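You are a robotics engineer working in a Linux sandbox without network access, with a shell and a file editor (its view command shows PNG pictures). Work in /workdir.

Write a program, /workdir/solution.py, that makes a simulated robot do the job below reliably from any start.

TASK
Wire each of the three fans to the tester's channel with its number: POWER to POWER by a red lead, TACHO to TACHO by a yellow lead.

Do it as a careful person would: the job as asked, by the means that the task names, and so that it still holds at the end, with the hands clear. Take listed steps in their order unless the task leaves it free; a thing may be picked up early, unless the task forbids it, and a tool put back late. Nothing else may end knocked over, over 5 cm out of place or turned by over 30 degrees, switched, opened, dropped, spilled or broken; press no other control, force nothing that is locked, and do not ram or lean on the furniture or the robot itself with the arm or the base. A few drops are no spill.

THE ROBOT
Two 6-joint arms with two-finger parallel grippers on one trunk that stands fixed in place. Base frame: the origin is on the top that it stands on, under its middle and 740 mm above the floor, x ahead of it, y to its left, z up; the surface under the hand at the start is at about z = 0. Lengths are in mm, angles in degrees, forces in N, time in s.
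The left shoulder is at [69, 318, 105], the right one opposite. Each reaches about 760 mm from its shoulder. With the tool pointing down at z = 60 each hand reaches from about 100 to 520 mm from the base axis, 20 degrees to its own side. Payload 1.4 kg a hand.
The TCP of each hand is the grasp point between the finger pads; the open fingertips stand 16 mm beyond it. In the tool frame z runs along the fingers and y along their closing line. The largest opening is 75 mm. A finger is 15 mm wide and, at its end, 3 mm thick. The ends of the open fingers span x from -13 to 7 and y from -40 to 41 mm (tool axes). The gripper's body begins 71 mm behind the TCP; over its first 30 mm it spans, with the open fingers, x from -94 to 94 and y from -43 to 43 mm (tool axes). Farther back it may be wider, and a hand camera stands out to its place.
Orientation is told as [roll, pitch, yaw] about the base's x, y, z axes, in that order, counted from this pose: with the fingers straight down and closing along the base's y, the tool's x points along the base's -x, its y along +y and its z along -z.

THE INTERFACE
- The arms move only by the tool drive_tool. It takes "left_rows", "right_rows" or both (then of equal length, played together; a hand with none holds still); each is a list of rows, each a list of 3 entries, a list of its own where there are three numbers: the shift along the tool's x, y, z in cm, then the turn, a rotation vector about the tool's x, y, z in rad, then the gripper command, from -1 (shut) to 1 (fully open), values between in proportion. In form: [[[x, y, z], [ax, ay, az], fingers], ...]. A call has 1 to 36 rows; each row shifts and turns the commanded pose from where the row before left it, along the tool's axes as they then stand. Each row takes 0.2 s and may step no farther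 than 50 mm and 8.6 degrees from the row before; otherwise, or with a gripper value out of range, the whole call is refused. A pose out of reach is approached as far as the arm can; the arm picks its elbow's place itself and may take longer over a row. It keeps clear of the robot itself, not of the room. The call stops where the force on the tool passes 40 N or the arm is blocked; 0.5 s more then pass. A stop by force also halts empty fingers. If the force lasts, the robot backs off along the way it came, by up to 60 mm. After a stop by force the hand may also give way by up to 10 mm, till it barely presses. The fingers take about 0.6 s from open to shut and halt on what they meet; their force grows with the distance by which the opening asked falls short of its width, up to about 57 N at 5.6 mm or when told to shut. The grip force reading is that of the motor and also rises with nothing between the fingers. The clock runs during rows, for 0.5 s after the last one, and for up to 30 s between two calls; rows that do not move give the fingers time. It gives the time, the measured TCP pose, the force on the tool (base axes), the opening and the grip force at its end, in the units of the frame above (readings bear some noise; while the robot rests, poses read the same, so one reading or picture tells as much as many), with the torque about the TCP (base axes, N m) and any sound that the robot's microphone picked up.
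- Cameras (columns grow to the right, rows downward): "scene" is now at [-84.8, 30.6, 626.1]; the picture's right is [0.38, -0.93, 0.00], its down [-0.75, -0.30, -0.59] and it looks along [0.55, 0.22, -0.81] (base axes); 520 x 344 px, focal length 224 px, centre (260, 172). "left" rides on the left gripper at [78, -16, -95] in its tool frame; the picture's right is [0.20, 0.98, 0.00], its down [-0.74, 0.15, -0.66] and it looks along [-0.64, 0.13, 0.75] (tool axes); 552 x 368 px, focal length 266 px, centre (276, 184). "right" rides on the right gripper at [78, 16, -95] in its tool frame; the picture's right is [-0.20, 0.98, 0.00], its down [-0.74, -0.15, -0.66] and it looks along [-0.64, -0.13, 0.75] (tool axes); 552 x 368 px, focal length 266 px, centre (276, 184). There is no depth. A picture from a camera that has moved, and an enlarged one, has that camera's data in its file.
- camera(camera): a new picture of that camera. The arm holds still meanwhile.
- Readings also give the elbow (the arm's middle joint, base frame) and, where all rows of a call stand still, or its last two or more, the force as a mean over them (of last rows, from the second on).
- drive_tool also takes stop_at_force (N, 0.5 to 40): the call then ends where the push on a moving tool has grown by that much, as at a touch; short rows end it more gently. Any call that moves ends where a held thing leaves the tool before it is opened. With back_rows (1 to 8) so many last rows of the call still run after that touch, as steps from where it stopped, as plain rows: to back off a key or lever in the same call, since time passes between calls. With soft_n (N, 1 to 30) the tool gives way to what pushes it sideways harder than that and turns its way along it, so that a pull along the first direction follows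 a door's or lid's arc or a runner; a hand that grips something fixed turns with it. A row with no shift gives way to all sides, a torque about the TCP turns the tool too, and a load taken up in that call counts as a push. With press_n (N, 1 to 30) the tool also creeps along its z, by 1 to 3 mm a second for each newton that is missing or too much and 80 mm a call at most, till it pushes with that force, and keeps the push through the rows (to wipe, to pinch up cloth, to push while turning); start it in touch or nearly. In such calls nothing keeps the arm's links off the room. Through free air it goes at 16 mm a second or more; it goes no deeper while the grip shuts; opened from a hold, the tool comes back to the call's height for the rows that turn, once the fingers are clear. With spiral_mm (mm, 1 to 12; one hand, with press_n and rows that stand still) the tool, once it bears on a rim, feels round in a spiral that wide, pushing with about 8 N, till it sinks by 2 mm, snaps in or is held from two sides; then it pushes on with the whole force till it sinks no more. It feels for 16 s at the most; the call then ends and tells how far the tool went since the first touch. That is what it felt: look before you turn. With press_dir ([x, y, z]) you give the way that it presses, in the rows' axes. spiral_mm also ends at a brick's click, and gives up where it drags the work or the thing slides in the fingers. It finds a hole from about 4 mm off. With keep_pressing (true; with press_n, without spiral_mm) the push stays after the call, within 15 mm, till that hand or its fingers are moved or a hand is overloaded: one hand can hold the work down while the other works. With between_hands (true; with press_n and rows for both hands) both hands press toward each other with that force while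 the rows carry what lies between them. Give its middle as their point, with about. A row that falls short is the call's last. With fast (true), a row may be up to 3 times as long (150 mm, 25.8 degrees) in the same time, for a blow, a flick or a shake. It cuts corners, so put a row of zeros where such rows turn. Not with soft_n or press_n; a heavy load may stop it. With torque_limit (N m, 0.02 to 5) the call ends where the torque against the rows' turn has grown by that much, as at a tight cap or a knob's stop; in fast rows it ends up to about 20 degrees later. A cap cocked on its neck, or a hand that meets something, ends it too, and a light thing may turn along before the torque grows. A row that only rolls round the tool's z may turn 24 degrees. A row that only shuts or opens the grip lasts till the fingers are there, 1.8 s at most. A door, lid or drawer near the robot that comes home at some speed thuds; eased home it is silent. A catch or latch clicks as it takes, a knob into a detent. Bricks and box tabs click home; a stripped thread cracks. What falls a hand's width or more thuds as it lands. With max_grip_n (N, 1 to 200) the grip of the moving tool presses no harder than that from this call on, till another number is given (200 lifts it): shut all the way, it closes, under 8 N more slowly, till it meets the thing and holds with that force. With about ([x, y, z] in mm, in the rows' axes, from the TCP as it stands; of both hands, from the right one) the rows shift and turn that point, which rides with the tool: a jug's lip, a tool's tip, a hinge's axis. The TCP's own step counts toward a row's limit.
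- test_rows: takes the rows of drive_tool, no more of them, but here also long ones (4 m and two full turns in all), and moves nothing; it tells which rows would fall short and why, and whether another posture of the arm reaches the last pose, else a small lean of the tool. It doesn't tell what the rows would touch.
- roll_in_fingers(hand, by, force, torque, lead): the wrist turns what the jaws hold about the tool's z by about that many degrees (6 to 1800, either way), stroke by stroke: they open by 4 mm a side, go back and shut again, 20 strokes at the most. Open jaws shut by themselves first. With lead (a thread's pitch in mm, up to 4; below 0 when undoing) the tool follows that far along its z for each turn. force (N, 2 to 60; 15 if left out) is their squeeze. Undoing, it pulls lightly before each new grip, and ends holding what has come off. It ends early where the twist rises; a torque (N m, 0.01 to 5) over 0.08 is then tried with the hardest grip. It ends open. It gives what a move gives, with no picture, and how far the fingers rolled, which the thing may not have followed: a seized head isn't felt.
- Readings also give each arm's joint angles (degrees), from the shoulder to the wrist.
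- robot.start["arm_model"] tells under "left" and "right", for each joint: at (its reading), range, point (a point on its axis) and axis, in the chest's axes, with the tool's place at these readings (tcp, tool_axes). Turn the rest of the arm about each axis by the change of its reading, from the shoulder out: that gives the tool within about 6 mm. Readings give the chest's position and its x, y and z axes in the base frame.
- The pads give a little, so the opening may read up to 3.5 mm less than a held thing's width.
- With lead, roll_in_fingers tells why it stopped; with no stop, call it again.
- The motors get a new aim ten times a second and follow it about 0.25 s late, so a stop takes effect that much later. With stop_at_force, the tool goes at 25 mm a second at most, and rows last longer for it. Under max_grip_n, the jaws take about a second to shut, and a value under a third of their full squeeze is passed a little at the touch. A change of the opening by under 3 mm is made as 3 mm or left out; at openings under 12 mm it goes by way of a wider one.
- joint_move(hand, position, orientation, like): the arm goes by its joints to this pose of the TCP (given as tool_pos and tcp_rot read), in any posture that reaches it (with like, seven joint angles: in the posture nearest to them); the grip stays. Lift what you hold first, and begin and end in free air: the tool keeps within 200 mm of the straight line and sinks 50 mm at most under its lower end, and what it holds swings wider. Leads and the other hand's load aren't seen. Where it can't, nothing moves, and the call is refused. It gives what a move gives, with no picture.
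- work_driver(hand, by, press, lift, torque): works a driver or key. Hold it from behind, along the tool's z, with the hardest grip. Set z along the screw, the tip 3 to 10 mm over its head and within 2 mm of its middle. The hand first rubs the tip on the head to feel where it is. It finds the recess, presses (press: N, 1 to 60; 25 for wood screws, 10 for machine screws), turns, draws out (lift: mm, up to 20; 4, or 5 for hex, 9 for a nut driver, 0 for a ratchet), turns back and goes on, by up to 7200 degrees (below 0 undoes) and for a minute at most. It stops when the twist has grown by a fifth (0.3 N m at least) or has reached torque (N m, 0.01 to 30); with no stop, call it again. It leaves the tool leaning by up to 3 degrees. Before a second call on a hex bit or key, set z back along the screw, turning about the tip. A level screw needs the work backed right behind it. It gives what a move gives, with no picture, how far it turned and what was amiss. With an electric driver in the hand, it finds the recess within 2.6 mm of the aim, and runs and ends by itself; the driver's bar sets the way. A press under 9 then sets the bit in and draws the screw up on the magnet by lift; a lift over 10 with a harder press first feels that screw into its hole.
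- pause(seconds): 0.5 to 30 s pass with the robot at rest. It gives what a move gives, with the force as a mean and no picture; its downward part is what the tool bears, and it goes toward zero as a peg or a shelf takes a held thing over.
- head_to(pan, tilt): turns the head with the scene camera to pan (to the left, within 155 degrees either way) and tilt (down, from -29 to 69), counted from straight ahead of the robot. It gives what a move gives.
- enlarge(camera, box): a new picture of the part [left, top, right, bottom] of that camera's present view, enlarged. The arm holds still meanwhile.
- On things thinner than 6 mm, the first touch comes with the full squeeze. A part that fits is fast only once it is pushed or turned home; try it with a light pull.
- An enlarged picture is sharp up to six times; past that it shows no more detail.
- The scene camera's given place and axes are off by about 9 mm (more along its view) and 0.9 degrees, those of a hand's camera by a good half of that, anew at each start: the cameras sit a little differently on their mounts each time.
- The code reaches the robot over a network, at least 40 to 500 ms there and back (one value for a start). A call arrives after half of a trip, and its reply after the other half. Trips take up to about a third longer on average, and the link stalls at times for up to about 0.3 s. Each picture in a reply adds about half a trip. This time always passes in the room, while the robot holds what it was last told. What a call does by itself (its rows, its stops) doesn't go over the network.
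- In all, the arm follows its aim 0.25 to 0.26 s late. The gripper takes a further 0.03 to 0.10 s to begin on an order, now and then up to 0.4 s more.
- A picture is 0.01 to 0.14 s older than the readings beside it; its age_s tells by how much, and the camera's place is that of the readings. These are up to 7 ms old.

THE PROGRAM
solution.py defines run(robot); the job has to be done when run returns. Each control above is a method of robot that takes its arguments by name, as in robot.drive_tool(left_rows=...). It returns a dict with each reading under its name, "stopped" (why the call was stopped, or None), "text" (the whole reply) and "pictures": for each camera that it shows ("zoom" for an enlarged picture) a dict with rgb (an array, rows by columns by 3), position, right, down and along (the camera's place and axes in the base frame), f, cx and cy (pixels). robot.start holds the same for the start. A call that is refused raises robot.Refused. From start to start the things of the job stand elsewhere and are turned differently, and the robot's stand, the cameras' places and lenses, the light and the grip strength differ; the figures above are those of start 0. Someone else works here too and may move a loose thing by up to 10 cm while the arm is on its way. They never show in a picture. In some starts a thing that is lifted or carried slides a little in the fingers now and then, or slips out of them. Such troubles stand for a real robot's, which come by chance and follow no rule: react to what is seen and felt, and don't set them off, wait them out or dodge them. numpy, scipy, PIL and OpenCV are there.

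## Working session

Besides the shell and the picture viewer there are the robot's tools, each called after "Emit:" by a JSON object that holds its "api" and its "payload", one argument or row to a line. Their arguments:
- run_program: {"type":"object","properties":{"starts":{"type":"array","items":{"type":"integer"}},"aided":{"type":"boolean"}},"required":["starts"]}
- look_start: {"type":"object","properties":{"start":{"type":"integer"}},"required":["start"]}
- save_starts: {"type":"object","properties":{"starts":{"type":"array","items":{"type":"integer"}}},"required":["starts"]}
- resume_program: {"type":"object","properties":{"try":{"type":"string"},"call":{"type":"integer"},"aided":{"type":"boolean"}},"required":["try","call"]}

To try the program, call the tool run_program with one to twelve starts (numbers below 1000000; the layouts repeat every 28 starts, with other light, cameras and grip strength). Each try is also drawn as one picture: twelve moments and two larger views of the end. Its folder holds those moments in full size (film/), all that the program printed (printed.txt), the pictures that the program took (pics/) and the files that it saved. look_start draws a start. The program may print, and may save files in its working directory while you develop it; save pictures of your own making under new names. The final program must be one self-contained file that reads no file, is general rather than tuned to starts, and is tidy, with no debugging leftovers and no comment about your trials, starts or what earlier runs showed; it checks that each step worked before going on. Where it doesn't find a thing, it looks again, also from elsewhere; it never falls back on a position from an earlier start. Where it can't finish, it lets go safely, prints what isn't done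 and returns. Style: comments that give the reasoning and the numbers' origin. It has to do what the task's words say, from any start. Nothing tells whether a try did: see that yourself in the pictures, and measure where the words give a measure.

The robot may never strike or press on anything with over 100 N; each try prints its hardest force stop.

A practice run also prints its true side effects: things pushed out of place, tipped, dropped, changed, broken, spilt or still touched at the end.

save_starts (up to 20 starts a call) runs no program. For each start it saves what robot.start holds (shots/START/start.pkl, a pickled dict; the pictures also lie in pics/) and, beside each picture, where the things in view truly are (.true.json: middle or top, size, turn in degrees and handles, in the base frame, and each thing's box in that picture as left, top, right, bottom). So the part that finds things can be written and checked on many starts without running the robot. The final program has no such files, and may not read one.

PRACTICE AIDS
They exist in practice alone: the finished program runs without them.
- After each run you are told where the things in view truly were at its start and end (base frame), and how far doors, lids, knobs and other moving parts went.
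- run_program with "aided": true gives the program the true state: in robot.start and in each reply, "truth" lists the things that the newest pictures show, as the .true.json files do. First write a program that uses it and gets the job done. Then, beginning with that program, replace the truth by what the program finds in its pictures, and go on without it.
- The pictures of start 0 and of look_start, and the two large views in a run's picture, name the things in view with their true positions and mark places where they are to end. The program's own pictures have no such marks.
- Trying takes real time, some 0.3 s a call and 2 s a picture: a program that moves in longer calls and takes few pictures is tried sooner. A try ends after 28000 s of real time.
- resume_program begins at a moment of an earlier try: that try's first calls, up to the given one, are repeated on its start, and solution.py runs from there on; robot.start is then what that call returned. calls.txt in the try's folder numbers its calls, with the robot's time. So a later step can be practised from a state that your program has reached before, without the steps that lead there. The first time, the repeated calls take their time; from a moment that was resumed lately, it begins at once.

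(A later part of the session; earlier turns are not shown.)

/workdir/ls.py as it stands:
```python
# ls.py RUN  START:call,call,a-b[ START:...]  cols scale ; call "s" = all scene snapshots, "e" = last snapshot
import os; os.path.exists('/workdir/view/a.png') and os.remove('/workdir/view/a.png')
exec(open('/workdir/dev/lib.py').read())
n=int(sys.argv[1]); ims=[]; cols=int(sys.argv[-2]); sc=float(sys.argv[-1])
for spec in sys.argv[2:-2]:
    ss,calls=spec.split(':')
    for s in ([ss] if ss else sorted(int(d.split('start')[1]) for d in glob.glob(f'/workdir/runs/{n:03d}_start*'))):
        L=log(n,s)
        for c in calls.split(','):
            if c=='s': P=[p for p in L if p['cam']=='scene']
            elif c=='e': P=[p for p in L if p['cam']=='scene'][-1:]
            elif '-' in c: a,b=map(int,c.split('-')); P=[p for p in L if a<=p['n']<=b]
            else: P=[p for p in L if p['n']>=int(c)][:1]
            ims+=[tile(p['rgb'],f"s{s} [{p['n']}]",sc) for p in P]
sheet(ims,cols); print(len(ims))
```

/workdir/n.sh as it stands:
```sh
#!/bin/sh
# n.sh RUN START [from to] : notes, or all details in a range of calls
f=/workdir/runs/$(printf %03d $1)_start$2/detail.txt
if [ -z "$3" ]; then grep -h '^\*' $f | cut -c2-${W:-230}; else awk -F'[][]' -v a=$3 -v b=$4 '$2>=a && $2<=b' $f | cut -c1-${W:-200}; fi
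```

```bash
cd /workdir; ./n.sh 27 3; echo; ./n.sh 27 24; python3 ls.py 27 3:s 24:s 5 0.7
```

```text
[19] survey 3 [r(344,194,7)@-84q100, r(297,189,5)@-83q80, r(-80,225,6)@-87q100, r(-31,229,5)@-86q92, y(25,218,7)@-124q100, y(66,192,7)@-123q100]
[22] grasp r(-82,229,10)@-85q100 yaw 95 tilt/lean [-27.   0.] cost 17
[30] draw out to [-21. 218.   7.] 130 85
[45] push y 140.0 p0 62 tilt -4 [2. 3. 0.] [26. -5. -7.] -> [-2.  0. 32.] 15 True
[65] insert ('fan', 2, 'red') yaw 0 tip [-0.1 -0.8  2.9] 0.3 224 -> [  0.6  -0.1 -10.4] True
[99] survey 3 [r(143,-283,6)@76q89, r(97,-271,6)@78q86, r(9,209,7)@135q100, y(40,208,8)@-111q100, y(65,192,8)@-123q100]
[101] grasp r(10,211,12)@134q91 yaw -46 tilt/lean [  3. -10.] cost 40
[124] push y 140.0 p0 88 tilt -10 [ 3.  4. -1.] [ 35. -20.  -8.] -> [-3.  0. 28.] 25 True
[135] insert ('tester', 2, 'red') yaw -10 tip [-0.1 -0.4  3.2] 0.2 469 -> [  0.4  -0.2 -10. ] True
[140] grasp y(38,209,9)@-111q93 yaw 69 tilt/lean [-10.   1.] cost 22
[148] draw out to [-21. 301.   7.] 130 3
[164] push y 140.0 p0 80 tilt -10 [ 2.  1. -0.] [ 20. -12.  -4.] -> [-4. -0. 33.] 12 True
[177] insert ('fan', 1, 'yellow') yaw 10 tip [ 0.5 -0.2  3.8] 0.5 173 -> [  0.3  -0.1 -14. ] True
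[193] survey 1 [r(344,194,7)@-84q100, r(295,189,8)@-84q67, y(41,234,8)@150q100]
[195] grasp y(39,236,7)@150q94 yaw -30 tilt/lean [0. 1.] cost 31
[217] push y 140.0 p0 90 tilt -10 [ 2.  1. -0.] [ 27. -17.  -6.] -> [-5.  0. 27.] 25 True
[230] insert ('tester', 1, 'yellow') yaw 0 tip [-0.7  0.1  1.3] 0.1 414 -> [  0.3   0.  -13.8] True
[233] tow right [29, 34]
[243] cord [283. 297.   2.] yaw 137 tilt/lean [-20. -10.] 0.0
[246] TROUBLE missed the red cord
[248] drive r t459.2 [282. 305.  40.] yaw 138 tilt -19 F[-9.6, -8.3, -3.1] w30.0  stopped in row 6 (right hand): the force on the tool passed its limit at 40 N (the readings are from after the ['stops so far=1, the hardest at 40 
[249] drive r t460.1 [283. 306.  44.] yaw 138 tilt -19 F[7.0, 4.2, 0.6] w30.0   ['stops so far=1, the hardest at 40 N']
[250] drive r t468.5 [ 81. 260. 288.] yaw -36 tilt 5 F[5.2, 3.9, 4.9] w74.5   ['stops so far=1, the hardest at 40 N']
[251] drive r t470.2 [ 67. 254. 306.] yaw -50 tilt -3 F[-1.4, -0.1, -4.3] w74.5   ['right hand out of reach, approached as far as the arm can=row 5 (row 5: joint 4 at its end (1 is at the shoulder); short by 7.0 mm and 3.0 degree
[251] TROUBLE the arm was stopped on its way
[253] drive r t474.3 [106. 278. 365.] yaw -50 tilt -2 F[0.6, 0.6, -0.3] w74.5   ['stops so far=1, the hardest at 40 N']
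[254] drive r t476.8 [104. 277. 360.] yaw -50 tilt -2 F[1.4, 0.0, 1.2] w30.6   ['stops so far=1, the hardest at 40 N']
[255] drive r t480.2 [ 23. 227. 230.] yaw -64 tilt -9 F[0.9, 1.4, 1.4] w75.0   ['stops so far=1, the hardest at 40 N']
[267] survey 1 [r(343,196,7)@-78q100, r(300,188,6)@-87q77]
[267] tow right [31, 37]
[268] drive r t495.7 [236. 229. 158.] yaw 113 tilt 6 F[-8.5, -4.1, -5.2] w40.1   ['stops so far=1, the hardest at 40 N']
[269] drive r t499.9 [309. 266.  47.] yaw 131 tilt 1 F[-2.0, -1.5, -0.4] w40.1   ['stops so far=1, the hardest at 40 N']
[271] drive r t502.2 [325. 276.  28.] yaw 132 tilt -0 F[0.4, 0.3, 0.3] w29.8   ['stops so far=1, the hardest at 40 N']
[273] drive r t503.8 [324. 275.  27.] yaw 132 tilt 0 F[12.3, 7.2, 2.2] w29.8   ['stops so far=1, the hardest at 40 N']
[275] drive r t505.9 [323. 275.  21.] yaw 132 tilt -0 F[7.9, 4.5, 7.2] w29.8   ['stops so far=1, the hardest at 40 N']
[276] drive r t508.3 [326. 277.  18.] yaw 132 tilt -0 F[1.4, 0.5, 2.7] w2.3 {'max_grip_n': 30}  ['stops so far=1, the hardest at 40 N']
[277] drive r t510.1 [308. 266.  19.] yaw 132 tilt 1 F[-4.8, -2.7, 1.1] w2.1   ['stops so far=1, the hardest at 40 N']
[277] cord [329. 278.   2.] yaw 132 tilt/lean [ -0. -20.] 2.1
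[277] draw out to [-37. 338.   7.] 135 5
[278] drive r t518.5 [228. 241. 280.] yaw 73 tilt 38 F[-3.1, -1.6, -4.4] w2.1   ['stops so far=1, the hardest at 40 N']
[279] drive r t522.9 [194. 249. 359.] yaw 31 tilt 62 F[1.0, 0.5, 0.1] w2.1   ['stops so far=1, the hardest at 40 N']
[280] drive r t529.6 [-97. 331. 368.] yaw 69 tilt 53 F[0.9, 0.6, -0.9] w2.1   ['stops so far=1, the hardest at 40 N']
[281] drive r t534.9 [-91. 315. 222.] yaw 68 tilt 44 F[-0.1, 0.6, 1.0] w2.1   ['stops so far=1, the hardest at 40 N']
[282] drive r t541.0 [ 16. 219.  45.] yaw 43 tilt -1 F[-2.4, -0.7, 0.2] w1.9   ['stops so far=1, the hardest at 40 N']
[283] drive r t542.0 [ 16. 219.  45.] yaw 43 tilt -1 F[-0.6, -1.2, 0.4] w29.8   ['stops so far=1, the hardest at 40 N']
[284] drive r t544.1 [  6. 211. 103.] yaw 43 tilt -3 F[0.5, -0.4, -1.5] w29.8   ['stops so far=1, the hardest at 40 N']
[286] drive r t551.4 [ 23. 229. 228.] yaw -64 tilt -9 F[1.8, 0.6, 0.4] w74.5   ['stops so far=1, the hardest at 40 N']
[298] survey 1 [r(-46,182,7)@-156q100, r(143,-283,6)@76q93]
[299] drive r t563.6 [-43. 186.  63.] yaw 36 tilt -29 F[-0.1, -0.6, 0.5] w40.5   ['stops so far=1, the hardest at 40 N']
[300] grasp r(-50,184,10)@-154q96 yaw 26 tilt/lean [-27.   0.] cost 20
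[301] drive r t566.1 [-39. 188.  41.] yaw 26 tilt -27 F[-0.4, 0.3, 1.2] w40.5   ['stops so far=1, the hardest at 40 N']
[303] drive r t567.9 [-43. 185.  34.] yaw 25 tilt -28 F[1.0, 1.2, -0.6] w30.4   ['stops so far=1, the hardest at 40 N']
[304] drive r t569.2 [-43. 186.  34.] yaw 25 tilt -27 F[2.6, 0.7, 0.0] w30.4   ['stops so far=1, the hardest at 40 N']
[305] drive r t571.2 [-42. 186.  19.] yaw 25 tilt -26 F[1.9, 2.9, 4.0] w30.4   ['stops so far=1, the hardest at 40 N']
[306] drive r t573.3 [-41. 183.  19.] yaw 26 tilt -26 F[-2.7, -2.0, 3.2] w13.5 {'max_grip_n': 20}  ['stops so far=1, the hardest at 40 N']
[307] drive r t575.6 [-40. 185.  54.] yaw 26 tilt -27 F[-0.2, -0.3, -1.1] w13.5   ['stops so far=1, the hardest at 40 N']
[308] draw out to [-37. 338.   7.] 135 5
[309] drive r t583.8 [-70. 234. 369.] yaw 57 tilt 53 F[0.3, -0.9, -1.4] w13.5   ['stops so far=1, the hardest at 40 N']
[310] drive r t586.6 [-97. 329. 371.] yaw 70 tilt 53 F[0.1, -1.6, -2.8] w13.5   ['stops so far=1, the hardest at 40 N']
[311] drive r t591.9 [-91. 315. 220.] yaw 68 tilt 43 F[-0.3, 2.3, 1.6] w13.5   ['stops so far=1, the hardest at 40 N']
[312] drive r t598.8 [ 36. 134.  89.] yaw 0 tilt 20 F[-1.2, -0.7, -0.6] w13.5   ['stops so far=1, the hardest at 40 N']
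[314] drive r t601.9 [ 43. 138.  55.] yaw -0 tilt 22 F[0.5, -0.1, 0.8] w13.5   ['stops so far=1, the hardest at 40 N']
[315] drive r t603.2 [ 43. 138.  54.] yaw -0 tilt 22 F[-1.4, -0.7, -1.0] w13.9 {'max_grip_n': 2}  ['stops so far=1, the hardest at 40 N']
[316] drive r t605.3 [ 40. 140.  57.] yaw -0 tilt 20 F[1.4, -1.2, -0.6] w13.9   ['stops so far=1, the hardest at 40 N']
[317] drive r t607.2 [ 38. 141.  59.] yaw -0 tilt 19 F[2.3, 0.2, -0.9] w13.9   ['stops so far=1, the hardest at 40 N']
[318] drive r t609.2 [ 36. 142.  58.] yaw -0 tilt 11 F[1.5, -0.4, 0.5] w13.9   ['stops so far=1, the hardest at 40 N']
[319] drive r t611.5 [ 36. 143.  52.] yaw 0 tilt -2 F[2.1, -0.2, 0.2] w13.9   ['stops so far=1, the hardest at 40 N']
[320] drive r t613.4 [ 34. 142.  53.] yaw 0 tilt -4 F[3.9, 1.5, -0.1] w13.9   ['stops so far=1, the hardest at 40 N']
[321] drive r t614.7 [ 33. 142.  53.] yaw 0 tilt -4 F[5.4, 0.6, -0.4] w12.9 {'max_grip_n': 60}  ['stops so far=1, the hardest at 40 N']
[322] drive r t619.2 [ 42. 135.  96.] yaw 0 tilt 18 F[0.1, 0.5, 0.6] w12.9   ['stops so far=1, the hardest at 40 N']
[323] push y 140.0 p0 57 tilt -4 [-2.  3.  0.] [18. -4. -6.] -> [ 2.  0. 27.] 21 True
[324] drive r t622.4 [120. 154. 109.] yaw 0 tilt 19 F[-0.3, 0.7, 0.1] w12.9   ['stops so far=1, the hardest at 40 N']
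[326] drive r t624.8 [132. 161.  99.] yaw -0 tilt 21 F[0.3, 0.0, 0.0] w12.9   ['stops so far=1, the hardest at 40 N']
[329] drive r t628.0 [143. 158.  81.] yaw -1 tilt 13 F[-2.3, -0.5, 0.8] w12.9   ['stops so far=1, the hardest at 40 N']
[331] drive r t629.8 [144. 158.  81.] yaw -0 tilt 13 F[0.6, -0.1, 4.6] w12.9   ['stops so far=1, the hardest at 40 N']
[333] drive r t631.6 [143. 159.  80.] yaw -0 tilt 13 F[-1.0, 0.1, 5.4] w12.9   ['stops so far=1, the hardest at 40 N']
[335] drive r t633.4 [144. 158.  81.] yaw -0 tilt 12 F[0.7, 1.1, 8.5] w12.9   ['stops so far=1, the hardest at 40 N']
[337] drive r t635.2 [143. 159.  80.] yaw -0 tilt 13 F[0.1, 0.8, 10.0] w12.9   ['stops so far=1, the hardest at 40 N']
[339] drive r t637.0 [143. 159.  80.] yaw -0 tilt 13 F[0.7, -1.3, 12.0] w12.9   ['stops so far=1, the hardest at 40 N']
[341] drive r t638.8 [144. 157.  80.] yaw -0 tilt 13 F[-2.6, -0.4, 12.0] w12.9   ['stops so far=1, the hardest at 40 N']
[343] insert ('fan', 1, 'red') yaw 0 tip [ 0.9 -0.8  6.3] 0.5 109 -> [1.6 0.2 6.7] False
[344] drive r t659.0 [140. 156.  85.] yaw -1 tilt 10 F[-1.5, -0.6, -0.9] w12.9   ['stops so far=1, the hardest at 40 N']
[346] drive r t661.0 [142. 158.  86.] yaw -0 tilt 11 F[1.0, 0.8, -0.4] w12.9   ['stops so far=1, the hardest at 40 N']
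[347] TROUBLE lost sight of the red plug in the fingers
[349] drive r t663.1 [136. 157.  91.] yaw 0 tilt 8 F[-1.9, -1.4, -1.2] w12.9   ['stops so far=1, the hardest at 40 N']
[349] lay r(20,275,7)@180q0 pitch 12 cost 2
[350] drive r t667.8 [ 23. 272.  33.] yaw 0 tilt -30 F[-2.6, -2.7, 0.3] w12.9   ['stops so far=1, the hardest at 40 N']
[351] drive r t669.4 [ 21. 271.  32.] yaw -1 tilt -30 F[4.6, 1.9, 4.2] w12.9   ['stops so far=1, the hardest at 40 N']
[352] drive r t670.5 [ 19. 271.  30.] yaw -1 tilt -30 F[0.9, 0.1, 0.3] w30.0   ['stops so far=1, the hardest at 40 N']
[353] drive r t672.9 [ 44. 289.  55.] yaw 2 tilt -24 F[1.5, 1.1, -0.8] w30.0   ['stops so far=1, the hardest at 40 N']
[354] drive r t673.8 [ 44. 289.  55.] yaw 1 tilt -24 F[1.1, 2.1, -0.2] w30.0   ['stops so far=1, the hardest at 40 N']
[355] drive r t678.9 [ 33. 235. 208.] yaw -64 tilt -10 F[0.9, 1.3, 1.3] w74.7   ['stops so far=1, the hardest at 40 N']
[367] survey 1 [r(-15,288,7)@116q100, r(26,265,8)@-147q100, r(145,-278,8)@-70q77]
[368] drive r t691.1 [ 24. 266.  42.] yaw 33 tilt -14 F[-1.7, -1.2, 0.0] w39.7   ['stops so far=1, the hardest at 40 N']
[369] grasp r(22,267,10)@-147/s-1r-16q83 yaw 32 tilt/lean [-11.  -6.] cost 33
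[370] drive r t693.3 [ 27. 272.  39.] yaw 33 tilt -12 F[-1.6, -1.8, -0.3] w39.7   ['stops so far=1, the hardest at 40 N']
[372] drive r t695.1 [ 25. 270.  34.] yaw 32 tilt -12 F[2.7, 2.0, 0.6] w29.6   ['stops so far=1, the hardest at 40 N']
[373] drive r t696.4 [ 25. 270.  34.] yaw 31 tilt -11 F[1.2, 1.1, 0.4] w29.6   ['stops so far=1, the hardest at 40 N']
[374] drive r t698.5 [ 26. 271.  20.] yaw 31 tilt -11 F[1.7, 1.7, 3.9] w29.6   ['stops so far=1, the hardest at 40 N']
[375] drive r t700.6 [ 26. 271.  19.] yaw 31 tilt -11 F[-2.5, -2.9, 0.5] w13.5 {'max_grip_n': 20}  ['stops so far=1, the hardest at 40 N']
[376] drive r t702.9 [ 28. 273.  60.] yaw 31 tilt -11 F[-0.8, -1.5, -0.9] w13.5   ['stops so far=1, the hardest at 40 N']
[377] draw out to [-37. 338.   7.] 135 5
[378] drive r t709.9 [  6. 248. 346.] yaw 46 tilt 50 F[0.0, 0.8, -1.1] w13.5   ['stops so far=1, the hardest at 40 N']
[379] drive r t713.4 [-84. 338. 353.] yaw 67 tilt 52 F[0.6, 0.4, 0.8] w13.5   ['stops so far=1, the hardest at 40 N']
[380] drive r t718.6 [-83. 321. 202.] yaw 66 tilt 42 F[0.3, 2.0, 1.0] w13.5   ['stops so far=1, the hardest at 40 N']
[381] drive r t725.3 [ 43. 140.  67.] yaw 2 tilt 34 F[-0.7, 0.5, 0.5] w13.5   ['stops so far=1, the hardest at 40 N']
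[383] drive r t727.4 [ 42. 137.  50.] yaw 0 tilt 38 F[1.4, 1.0, 0.1] w13.5   ['stops so far=1, the hardest at 40 N']
[384] drive r t728.7 [ 42. 138.  50.] yaw -0 tilt 38 F[0.9, 0.5, 0.5] w13.9 {'max_grip_n': 2}  ['stops so far=1, the hardest at 40 N']
[385] drive r t731.2 [ 38. 140.  59.] yaw -1 tilt 37 F[2.1, -1.7, -0.8] w13.9   ['stops so far=1, the hardest at 40 N']
[386] drive r t733.3 [ 34. 141.  61.] yaw -1 tilt 36 F[2.7, -1.0, -1.5] w13.9   ['stops so far=1, the hardest at 40 N']
[387] drive r t736.1 [ 35. 143.  55.] yaw 0 tilt 16 F[0.4, 0.1, 0.1] w13.9   ['stops so far=1, the hardest at 40 N']
[388] drive r t737.8 [ 32. 143.  56.] yaw -1 tilt 15 F[2.1, 0.4, -0.7] w13.9   ['stops so far=1, the hardest at 40 N']
[389] drive r t740.9 [ 35. 141.  50.] yaw 0 tilt -7 F[3.1, 0.9, 1.3] w13.9   ['stops so far=1, the hardest at 40 N']
[390] drive r t742.5 [ 31. 141.  51.] yaw 0 tilt -10 F[2.5, 0.0, 0.4] w13.9   ['stops so far=1, the hardest at 40 N']
[391] drive r t744.0 [ 31. 141.  52.] yaw 0 tilt -10 F[1.5, -1.1, -3.0] w13.9   ['stops so far=1, the hardest at 40 N']
[392] drive r t745.4 [ 31. 140.  52.] yaw 0 tilt -10 F[2.1, -1.8, -3.2] w12.9 {'max_grip_n': 60}  ['stops so far=1, the hardest at 40 N']
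[393] drive r t750.4 [ 45. 138.  77.] yaw 1 tilt 16 F[0.5, -0.5, 0.2] w12.9   ['stops so far=1, the hardest at 40 N']
[394] push y 140.0 p0 81 tilt -10 [ 3.  4. -0.] [ 26. -27.  -5.] -> [-4.  0. 31.] 30 True
[395] drive r t753.3 [112. 159.  85.] yaw 1 tilt 25 F[-1.9, -1.4, -0.8] w12.9   ['stops so far=1, the hardest at 40 N']
[397] drive r t755.5 [124. 162.  92.] yaw 0 tilt 30 F[0.5, -0.1, -0.6] w12.9   ['stops so far=1, the hardest at 40 N']
[400] drive r t757.6 [122. 160.  86.] yaw -0 tilt 30 F[1.6, 1.7, 0.5] w12.9   ['stops so far=1, the hardest at 40 N']
[402] drive r t759.2 [121. 160.  83.] yaw -0 tilt 30 F[-0.7, -0.2, 0.4] w12.9   ['stops so far=1, the hardest at 40 N']
[404] drive r t760.8 [121. 160.  83.] yaw -0 tilt 30 F[-1.7, -0.6, 0.3] w12.9   ['stops so far=1, the hardest at 40 N']
[407] insert ('fan', 1, 'red') yaw 0 tip [-0.3 -0.7  3.8] 0.1 107 -> [  0.6  -0.6 -10.1] True
[408] drive r t767.0 [121. 161.  68.] yaw 0 tilt 31 F[-1.6, -0.5, -0.2] w25.8   ['stops so far=1, the hardest at 40 N']
[409] drive r t770.4 [ 77. 160. 133.] yaw 0 tilt 31 F[0.7, -0.1, -1.4] w25.8   ['stops so far=1, the hardest at 40 N']
[411] drive r t777.2 [ 61. 218. 228.] yaw -64 tilt -9 F[-1.4, 0.3, 0.0] w74.9   ['stops so far=1, the hardest at 40 N']
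[425] drive r t787.3 [ 98. 112. 214.] yaw -111 tilt -41 F[0.7, -0.1, 1.5] w74.9   ['stops so far=1, the hardest at 40 N']
[428] survey 2 [r(13,304,6)@125q100]
[429] drive r t795.1 [ 22. 294.  63.] yaw -55 tilt -20 F[0.2, -0.9, 0.3] w39.7   ['stops so far=1, the hardest at 40 N']
[430] grasp r(14,306,7)@125q94 yaw -55 tilt/lean [-20.   1.] cost 16
[431] drive r t797.8 [ 18. 298.  34.] yaw -55 tilt -20 F[0.5, 0.6, 0.6] w39.7   ['stops so far=1, the hardest at 40 N']
[433] drive r t799.4 [ 16. 300.  32.] yaw -55 tilt -20 F[-0.1, -1.8, 1.0] w29.8   ['stops so far=1, the hardest at 40 N']
[434] drive r t800.7 [ 16. 301.  30.] yaw -55 tilt -20 F[-1.6, -1.8, 0.2] w29.8   ['stops so far=1, the hardest at 40 N']
[435] drive r t802.5 [ 20. 304.  19.] yaw -54 tilt -20 F[1.5, -0.1, 5.1] w29.8   ['stops so far=1, the hardest at 40 N']
[436] drive r t804.6 [ 18. 303.  18.] yaw -54 tilt -20 F[1.5, 0.6, 3.7] w13.5 {'max_grip_n': 20}  ['stops so far=1, the hardest at 40 N']
[437] drive r t806.9 [ 18. 304.  53.] yaw -54 tilt -20 F[1.6, -0.7, -1.4] w13.5   ['stops so far=1, the hardest at 40 N']
[439] drive r t814.6 [ 44. 231.  82.] yaw -1 tilt 34 F[1.2, 0.9, 0.5] w13.5   ['stops so far=1, the hardest at 40 N']
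[440] drive r t817.5 [ 42. 141.  84.] yaw -0 tilt 34 F[0.3, 1.2, 1.3] w13.5   ['stops so far=1, the hardest at 40 N']
< truncated lines 140-254 >
...141.   51.] yaw -0 tilt -10 F[2.3, 0.2, -0.6] w13.9   ['stops so far=1, the hardest at 40 N']
[623] drive r t1166.6 [  31. -141.   52.] yaw -0 tilt -10 F[2.3, -0.8, -2.1] w13.9   ['stops so far=1, the hardest at 40 N']
[624] drive r t1168.0 [  32. -141.   52.] yaw -0 tilt -10 F[5.3, -1.9, -1.5] w12.9 {'max_grip_n': 60}  ['stops so far=1, the hardest at 40 N']
[625] drive r t1173.0 [  53. -140.   93.] yaw -0 tilt 19 F[1.3, -1.0, 0.5] w12.9   ['stops so far=1, the hardest at 40 N']
[626] push y -140.0 p0 79 tilt -10 [2. 4. 0.] [ 26. -13.  -6.] -> [-4. -0. 33.] 14 True
[627] drive r t1176.8 [ 127. -109.  114.] yaw -0 tilt 15 F[-1.9, 0.6, -1.8] w12.9   ['stops so far=1, the hardest at 40 N']
[629] drive r t1179.0 [ 129. -109.  102.] yaw 0 tilt 14 F[-2.5, -0.5, -1.3] w12.9   ['stops so far=1, the hardest at 40 N']
[632] drive r t1181.2 [ 129. -110.   92.] yaw 0 tilt 14 F[2.4, -0.2, -0.1] w12.9   ['stops so far=1, the hardest at 40 N']
[634] drive r t1182.8 [ 128. -109.   88.] yaw 0 tilt 14 F[1.1, -0.8, 0.2] w12.9   ['stops so far=1, the hardest at 40 N']
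[637] insert ('fan', 3, 'red') yaw 0 tip [-0.   0.   2.2] 0.1 124 -> [  0.3  -0.1 -10.2] True
[638] drive r t1189.2 [ 129. -109.   74.] yaw 1 tilt 15 F[-0.8, -0.3, 1.4] w25.8   ['stops so far=1, the hardest at 40 N']
[639] drive r t1192.7 [  82. -108.  136.] yaw 0 tilt 13 F[-0.5, 0.2, -1.8] w26.0   ['stops so far=1, the hardest at 40 N']
[641] drive r t1201.8 [  95. -116.  214.] yaw 99 tilt -41 F[1.3, 0.2, 1.1] w74.7   ['stops so far=1, the hardest at 40 N']
[656] survey 1 [r(51,-234,7)@-150q100, y(186,-267,7)@100q96, y(232,-258,7)@100q94]
[657] drive r t1217.4 [  54. -232.   62.] yaw 31 tilt -1 F[-0.7, 0.2, 1.4] w39.7   ['stops so far=1, the hardest at 40 N']
[658] grasp r(50,-235,7)@-150q90 yaw 30 tilt/lean [-0.  0.] cost 37
[659] drive r t1219.9 [  54. -234.   36.] yaw 30 tilt -0 F[-0.3, -1.1, 0.2] w39.7   ['stops so far=1, the hardest at 40 N']
[661] drive r t1221.5 [  53. -233.   34.] yaw 30 tilt -0 F[1.0, -0.9, 0.5] w29.6   ['stops so far=1, the hardest at 40 N']
[662] drive r t1222.8 [  53. -234.   34.] yaw 30 tilt -0 F[0.5, 0.6, 1.1] w29.6   ['stops so far=1, the hardest at 40 N']
[663] drive r t1224.9 [  53. -234.   15.] yaw 30 tilt -0 F[3.8, -2.9, 2.3] w29.6   ['stops so far=1, the hardest at 40 N']
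[664] drive r t1226.9 [  52. -234.   15.] yaw 30 tilt -0 F[0.8, -0.3, 2.4] w13.5 {'max_grip_n': 20}  ['stops so far=1, the hardest at 40 N']
[665] drive r t1229.2 [  51. -234.   52.] yaw 30 tilt -0 F[0.7, 0.5, -2.1] w13.5   ['stops so far=1, the hardest at 40 N']
[667] drive r t1234.8 [  53. -229.   74.] yaw 0 tilt 37 F[1.3, -0.8, -0.2] w13.5   ['stops so far=1, the hardest at 40 N']
[668] drive r t1237.6 [  52. -139.   77.] yaw 0 tilt 38 F[1.1, -2.0, 0.5] w13.5   ['stops so far=1, the hardest at 40 N']
[670] drive r t1240.4 [  49. -140.   47.] yaw -0 tilt 38 F[-0.5, 0.1, 0.1] w13.5   ['stops so far=1, the hardest at 40 N']
[671] drive r t1241.8 [  48. -141.   46.] yaw -0 tilt 38 F[-0.3, 0.9, 0.0] w13.9 {'max_grip_n': 2}  ['stops so far=1, the hardest at 40 N']
[672] drive r t1244.7 [  41. -143.   59.] yaw 2 tilt 37 F[3.3, 0.4, -2.7] w13.9   ['stops so far=1, the hardest at 40 N']
[673] drive r t1247.0 [  36. -144.   62.] yaw 1 tilt 36 F[3.4, -0.8, -0.5] w13.9   ['stops so far=1, the hardest at 40 N']
[674] drive r t1249.0 [  33. -144.   62.] yaw 1 tilt 35 F[3.4, -1.6, 0.8] w13.9   ['stops so far=1, the hardest at 40 N']
[675] drive r t1251.9 [  30. -141.   47.] yaw -2 tilt 15 F[2.3, -0.4, 1.6] w13.9   ['stops so far=1, the hardest at 40 N']
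[676] drive r t1253.8 [  28. -140.   51.] yaw -0 tilt 13 F[1.9, 0.8, -3.4] w13.9   ['stops so far=1, the hardest at 40 N']
[677] drive r t1256.8 [  31. -139.   51.] yaw -1 tilt -9 F[2.2, -0.1, 0.7] w13.9   ['stops so far=1, the hardest at 40 N']
[678] drive r t1258.3 [  32. -139.   51.] yaw -1 tilt -10 F[1.6, 0.1, -1.0] w13.9   ['stops so far=1, the hardest at 40 N']
[679] drive r t1259.7 [  31. -139.   52.] yaw -0 tilt -10 F[3.0, 0.2, -2.6] w13.9   ['stops so far=1, the hardest at 40 N']
[680] drive r t1260.6 [  32. -139.   53.] yaw -0 tilt -10 F[6.0, -0.8, -2.0] w12.9 {'max_grip_n': 60}  ['stops so far=1, the hardest at 40 N']
[681] drive r t1265.9 [  54. -138.   93.] yaw -0 tilt 19 F[2.0, -0.9, 0.1] w12.9   ['stops so far=1, the hardest at 40 N']
[682] push y -140.0 p0 90 tilt -10 [ 2.  3. -0.] [ 31. -16.  -8.] -> [-4.  0. 28.] 30 True
[683] drive r t1269.6 [-17. -75. 104.] yaw 0 tilt 29 F[0.1, -1.8, 1.0] w12.9   ['stops so far=1, the hardest at 40 N']
[685] drive r t1271.5 [-17. -74.  94.] yaw 0 tilt 31 F[0.0, 0.4, 0.6] w12.9   ['stops so far=1, the hardest at 40 N']
[688] drive r t1273.9 [-17. -74.  83.] yaw -0 tilt 30 F[-0.6, 0.5, 0.7] w12.9   ['stops so far=1, the hardest at 40 N']
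[690] drive r t1275.5 [-18. -74.  80.] yaw -0 tilt 31 F[-0.6, 0.9, 0.3] w12.9   ['stops so far=1, the hardest at 40 N']
[693] insert ('tester', 3, 'red') yaw 0 tip [-0.2  0.4  3.4] 0.3 297 -> [ 0.3 -0.  -9.8] True
[694] drive r t1281.6 [-18. -74.  67.] yaw 0 tilt 32 F[-0.5, 0.5, 1.0] w25.8   ['stops so far=1, the hardest at 40 N']
[695] drive r t1285.1 [-63. -75. 132.] yaw -0 tilt 31 F[0.0, -0.7, -2.0] w25.8   ['stops so far=1, the hardest at 40 N']
[697] drive r t1293.1 [ 178. -271.   54.] yaw -80 tilt -1 F[-1.6, 1.7, -0.6] w39.9   ['stops so far=1, the hardest at 40 N']
[698] grasp y(185,-273,8)@100q94 yaw -80 tilt/lean [-0. 10.] cost 53
[699] drive r t1295.4 [ 182. -276.   38.] yaw -80 tilt -0 F[2.6, -1.0, 0.4] w39.9   ['stops so far=1, the hardest at 40 N']
[701] drive r t1297.0 [ 184. -278.   41.] yaw -80 tilt 0 F[-2.1, 2.1, 1.1] w29.8   ['stops so far=1, the hardest at 40 N']
[702] drive r t1298.5 [ 183. -277.   33.] yaw -81 tilt -1 F[1.2, -1.3, 0.0] w29.8   ['stops so far=1, the hardest at 40 N']
[703] drive r t1300.4 [ 182. -276.   18.] yaw -81 tilt -1 F[3.3, -2.3, 2.7] w29.8   ['stops so far=1, the hardest at 40 N']
[704] drive r t1302.4 [ 183. -276.   17.] yaw -81 tilt -1 F[-0.7, 0.2, 0.4] w13.5 {'max_grip_n': 20}  ['stops so far=1, the hardest at 40 N']
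[705] drive r t1304.7 [ 185. -278.   64.] yaw -81 tilt -0 F[-2.7, 4.1, -0.4] w13.5   ['stops so far=1, the hardest at 40 N']
[706] draw out to [ -37. -338.    7.] -135 5
[707] drive r t1311.7 [ 147. -252.  360.] yaw -38 tilt 53 F[0.8, -1.3, 0.9] w13.5   ['stops so far=1, the hardest at 40 N']
[708] drive r t1317.2 [ -92. -334.  364.] yaw -72 tilt 54 F[0.5, -0.8, 0.9] w13.5   ['stops so far=1, the hardest at 40 N']
[709] drive r t1322.4 [ -83. -320.  214.] yaw -70 tilt 44 F[-0.9, 0.6, 0.0] w13.5   ['stops so far=1, the hardest at 40 N']
[710] drive r t1329.1 [  55. -142.   79.] yaw -1 tilt 37 F[-0.8, -1.1, 0.8] w13.5   ['stops so far=1, the hardest at 40 N']
[712] drive r t1331.7 [  53. -140.   51.] yaw 0 tilt 38 F[0.1, 1.2, 1.1] w13.5   ['stops so far=1, the hardest at 40 N']
[713] drive r t1333.1 [  53. -140.   51.] yaw 0 tilt 38 F[-0.1, 0.7, 1.0] w13.9 {'max_grip_n': 2}  ['stops so far=1, the hardest at 40 N']
[714] drive r t1336.4 [  40. -143.   60.] yaw 1 tilt 37 F[3.3, 1.1, -1.1] w13.9   ['stops so far=1, the hardest at 40 N']
[715] drive r t1338.6 [  29. -142.   58.] yaw 1 tilt 34 F[2.9, 0.2, -0.9] w13.9   ['stops so far=1, the hardest at 40 N']
[716] drive r t1341.3 [  31. -141.   54.] yaw -1 tilt 15 F[0.5, -0.2, -0.6] w13.9   ['stops so far=1, the hardest at 40 N']
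[717] drive r t1344.4 [  32. -140.   49.] yaw -1 tilt -9 F[0.1, -0.3, 1.1] w13.9   ['stops so far=1, the hardest at 40 N']
[718] drive r t1346.0 [  32. -140.   50.] yaw -0 tilt -10 F[0.5, -0.5, -3.0] w13.9   ['stops so far=1, the hardest at 40 N']
[719] drive r t1347.7 [  32. -140.   55.] yaw -0 tilt -10 F[0.7, -1.3, -2.2] w13.9   ['stops so far=1, the hardest at 40 N']
[720] drive r t1349.1 [  32. -140.   55.] yaw -0 tilt -10 F[3.1, -0.9, -1.5] w12.9 {'max_grip_n': 60}  ['stops so far=1, the hardest at 40 N']
[721] drive r t1353.7 [  53. -140.   93.] yaw -0 tilt 19 F[1.1, -0.7, 0.0] w12.9   ['stops so far=1, the hardest at 40 N']
[722] push y -140.0 p0 90 tilt -10 [ 2.  1. -0.] [ 19. -13.  -4.] -> [-4. -0. 33.] 14 True
[723] drive r t1357.0 [ 127. -162.  115.] yaw -0 tilt 13 F[-2.2, 1.4, -1.0] w12.9   ['stops so far=1, the hardest at 40 N']
[725] drive r t1359.0 [ 128. -161.  104.] yaw 0 tilt 13 F[1.4, -1.2, 0.7] w12.9   ['stops so far=1, the hardest at 40 N']
[728] drive r t1361.3 [ 128. -161.   94.] yaw 0 tilt 13 F[3.3, -0.6, 0.3] w12.9   ['stops so far=1, the hardest at 40 N']
[730] drive r t1362.9 [ 128. -161.   92.] yaw 0 tilt 13 F[1.7, -0.4, -0.1] w12.9   ['stops so far=1, the hardest at 40 N']
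[733] insert ('fan', 3, 'yellow') yaw 0 tip [-0.1  0.7  1.8] 0.3 97 -> [  0.7  -0.2 -14.7] True
[734] drive r t1369.2 [ 129. -161.   74.] yaw 0 tilt 14 F[0.7, 0.1, 0.1] w25.8   ['stops so far=1, the hardest at 40 N']
[735] drive r t1372.7 [  84. -161.  137.] yaw 0 tilt 14 F[1.1, 0.1, 0.1] w25.8   ['stops so far=1, the hardest at 40 N']
[737] drive r t1381.8 [  92. -135.  214.] yaw 99 tilt -41 F[0.5, 0.0, 0.3] w74.7   ['stops so far=1, the hardest at 40 N']
[738] drive r t1382.7 [  92. -135.  214.] yaw 99 tilt -41 F[1.0, 0.0, 0.5] w74.7   ['stops so far=1, the hardest at 40 N']
[749] survey 1 [y(48,-232,7)@-149q100]
[750] drive r t1396.9 [  51. -233.   62.] yaw 31 tilt -0 F[-0.1, 0.8, 0.4] w39.5   ['stops so far=1, the hardest at 40 N']
[751] grasp y(47,-234,8)@-150q93 yaw 30 tilt/lean [-0.  1.] cost 52
[752] drive r t1399.4 [  51. -234.   39.] yaw 30 tilt 0 F[0.8, -0.3, 0.9] w39.5   ['stops so far=1, the hardest at 40 N']
[754] drive r t1401.0 [  49. -231.   33.] yaw 30 tilt -0 F[-0.8, 0.0, 0.2] w29.6   ['stops so far=1, the hardest at 40 N']
[755] drive r t1402.2 [  50. -233.   32.] yaw 30 tilt -0 F[-0.2, -0.6, 0.1] w29.6   ['stops so far=1, the hardest at 40 N']
[756] drive r t1404.1 [  51. -232.   17.] yaw 30 tilt 0 F[0.4, 0.5, 0.7] w29.6   ['stops so far=1, the hardest at 40 N']
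[757] drive r t1406.0 [  50. -233.   16.] yaw 30 tilt 0 F[-3.7, 3.3, 0.9] w13.5 {'max_grip_n': 20}  ['stops so far=1, the hardest at 40 N']
[758] drive r t1408.2 [  50. -231.   54.] yaw 30 tilt -0 F[0.0, 1.0, -1.8] w13.5   ['stops so far=1, the hardest at 40 N']
[760] drive r t1413.8 [  58. -230.   78.] yaw -0 tilt 37 F[0.9, -0.9, -0.2] w13.5   ['stops so far=1, the hardest at 40 N']
[761] drive r t1416.8 [  58. -141.   79.] yaw -0 tilt 38 F[1.2, -1.7, 1.0] w13.5   ['stops so far=1, the hardest at 40 N']
[763] drive r t1419.5 [  52. -140.   52.] yaw 0 tilt 39 F[0.1, 0.1, 1.5] w13.5   ['stops so far=1, the hardest at 40 N']
[764] drive r t1420.9 [  53. -140.   50.] yaw 0 tilt 38 F[-1.2, 1.7, -1.4] w13.9 {'max_grip_n': 2}  ['stops so far=1, the hardest at 40 N']
[765] drive r t1424.0 [  40. -142.   59.] yaw 1 tilt 37 F[3.2, -0.8, -1.8] w13.9   ['stops so far=1, the hardest at 40 N']
[766] drive r t1426.3 [  34. -143.   62.] yaw 1 tilt 36 F[3.2, 0.1, 0.8] w13.9   ['stops so far=1, the hardest at 40 N']
[767] drive r t1429.1 [  32. -143.   53.] yaw -1 tilt 15 F[1.1, 0.2, 0.5] w13.9   ['stops so far=1, the hardest at 40 N']
[768] drive r t1432.2 [  31. -140.   46.] yaw -1 tilt -10 F[1.0, -0.4, 1.4] w13.9   ['stops so far=1, the hardest at 40 N']
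[769] drive r t1434.1 [  31. -139.   48.] yaw -1 tilt -10 F[0.2, -0.8, -3.2] w13.9   ['stops so far=1, the hardest at 40 N']
[770] drive r t1435.7 [  31. -140.   53.] yaw -0 tilt -10 F[3.4, -0.6, -2.8] w13.9   ['stops so far=1, the hardest at 40 N']
[771] drive r t1436.6 [  31. -140.   53.] yaw -0 tilt -10 F[3.1, -0.5, -3.0] w12.9 {'max_grip_n': 60}  ['stops so far=1, the hardest at 40 N']
[772] drive r t1441.5 [  53. -140.   93.] yaw 0 tilt 19 F[0.9, -0.3, -1.1] w12.9   ['stops so far=1, the hardest at 40 N']
[773] push y -140.0 p0 91 tilt -10 [ 3.  3. -0.] [ 27. -16.  -6.] -> [-6. -0. 31.] 24 True
[774] drive r t1444.6 [ -14. -131.  111.] yaw 10 tilt 23 F[1.6, -0.9, 0.3] w12.9   ['stops so far=1, the hardest at 40 N']
[776] drive r t1446.6 [ -21. -127.  102.] yaw 10 tilt 23 F[1.1, 0.0, -0.5] w12.9   ['stops so far=1, the hardest at 40 N']
[779] drive r t1449.1 [ -15. -128.   92.] yaw 11 tilt 23 F[-1.2, -0.4, 0.1] w12.9   ['stops so far=1, the hardest at 40 N']
[781] drive r t1450.9 [ -16. -130.   88.] yaw 10 tilt 23 F[-1.4, 0.1, 1.2] w12.9   ['stops so far=1, the hardest at 40 N']
[783] drive r t1452.5 [ -16. -128.   85.] yaw 10 tilt 22 F[-0.7, -0.1, 0.6] w12.9   ['stops so far=1, the hardest at 40 N']
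[786] insert ('tester', 3, 'yellow') yaw 10 tip [-0.1  0.5  0.4] 0.4 231 -> [ -0.3  -0.  -13.5] True
[787] drive r t1458.0 [ -16. -128.   70.] yaw 9 tilt 22 F[-0.8, -0.6, 0.5] w25.8   ['stops so far=1, the hardest at 40 N']
[788] drive r t1461.5 [ -61. -135.  137.] yaw 9 tilt 22 F[0.9, 0.4, -1.3] w25.8   ['stops so far=1, the hardest at 40 N']
[790] drive r t1464.0 [-108. -166.  223.] yaw 13 tilt 23 F[-0.1, 0.2, -0.2] w25.8   ['stops so far=1, the hardest at 40 N']
[791] drive r t1468.9 [-166. -101.  187.] yaw -67 tilt 15 F[-1.1, -1.5, 1.2] w25.8   ['stops so far=1, the hardest at 40 N']
[792] drive r t1471.2 [-208. -109.  188.] yaw -87 tilt 15 F[1.2, -0.1, 0.3] w25.8   ['stops so far=1, the hardest at 40 N']

[17] survey 2 [r(-78,290,6)@-86q92, r(-31,293,5)@-86q90, r(277,235,7)@-115q90, r(233,255,7)@-114q93, y(146,258,8)@-101q100, y(99,267,7)@-101q100]
[19] grasp r(-80,288,8)@-86q100 yaw 95 tilt/lean [-28.   1.] cost 15
[27] draw out to [ 15. 243.   7.] 120 51
[45] push y 140.0 p0 61 tilt -4 [1. 4. 0.] [31. -9. -7.] -> [-2.  0. 32.] 19 True
[54] insert ('fan', 2, 'red') yaw 0 tip [-0.2 -0.2  3.4] 0.2 233 -> [  1.3   0.4 -10.9] True
[87] survey 3 [r(233,255,7)@-115q93, r(109,-232,5)@-83q97, r(42,229,6)@148q96, r(278,235,7)@-114q95, y(145,257,9)@-101q98, y(99,266,9)@-100q90]
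[89] grasp r(42,227,8)@148q92 yaw -32 tilt/lean [-9. -0.] cost 22
[111] push y 140.0 p0 67 tilt -6 [ 2. 12.  1.] [ 44.  -7. -11.] -> [-1. -0. 26.] 28 True
[122] insert ('tester', 2, 'red') yaw 0 tip [0.7 0.4 2.6] 0.3 461 -> [ 0.6 -0.2 -9.9] True
[127] grasp y(95,266,8)@-101q94 yaw 79 tilt/lean [-10.  -1.] cost 22
[135] draw out to [ 15. 326.   7.] 120 0
[151] push y 140.0 p0 81 tilt -10 [1. 2. 0.] [ 24. -15.  -5.] -> [-4.  0. 32.] 15 True
[155] TROUBLE lost sight of the yellow plug in the fingers
[157] lay y(-10,275,7)@165q0 pitch 15 cost 4
[194] survey 7 [r(277,235,7)@-114q98, r(312,-71,10)@-42q65, r(234,255,6)@-114q94]
[194] TROUBLE can't find the loose end of the yellow lead
[234] survey 7 [r(277,235,7)@-114q96, r(234,255,6)@-114q94]
[234] TROUBLE can't find the loose end of the yellow lead
[275] survey 7 [r(277,235,7)@-114q100, r(309,-68,10)@-39q67, r(233,255,7)@-114q96]
[275] TROUBLE can't find the loose end of the yellow lead
[295] survey 2 [r(234,255,6)@-114q94, r(277,235,7)@-115q96, y(-12,273,32)@174/s37r0q69]
[297] grasp y(-13,275,30)@174/s37r-1q76 yaw -7 tilt/lean [-18.  -1.] cost 0
[305] draw out to [ 15. 326.   7.] 120 0
[312] TROUBLE lost sight of the yellow plug in the fingers
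[314] lay y(20,275,7)@180q0 pitch 36 cost 2
[319] GAVE UP the yellow lead of fan 1 isn't plugged in
25
```

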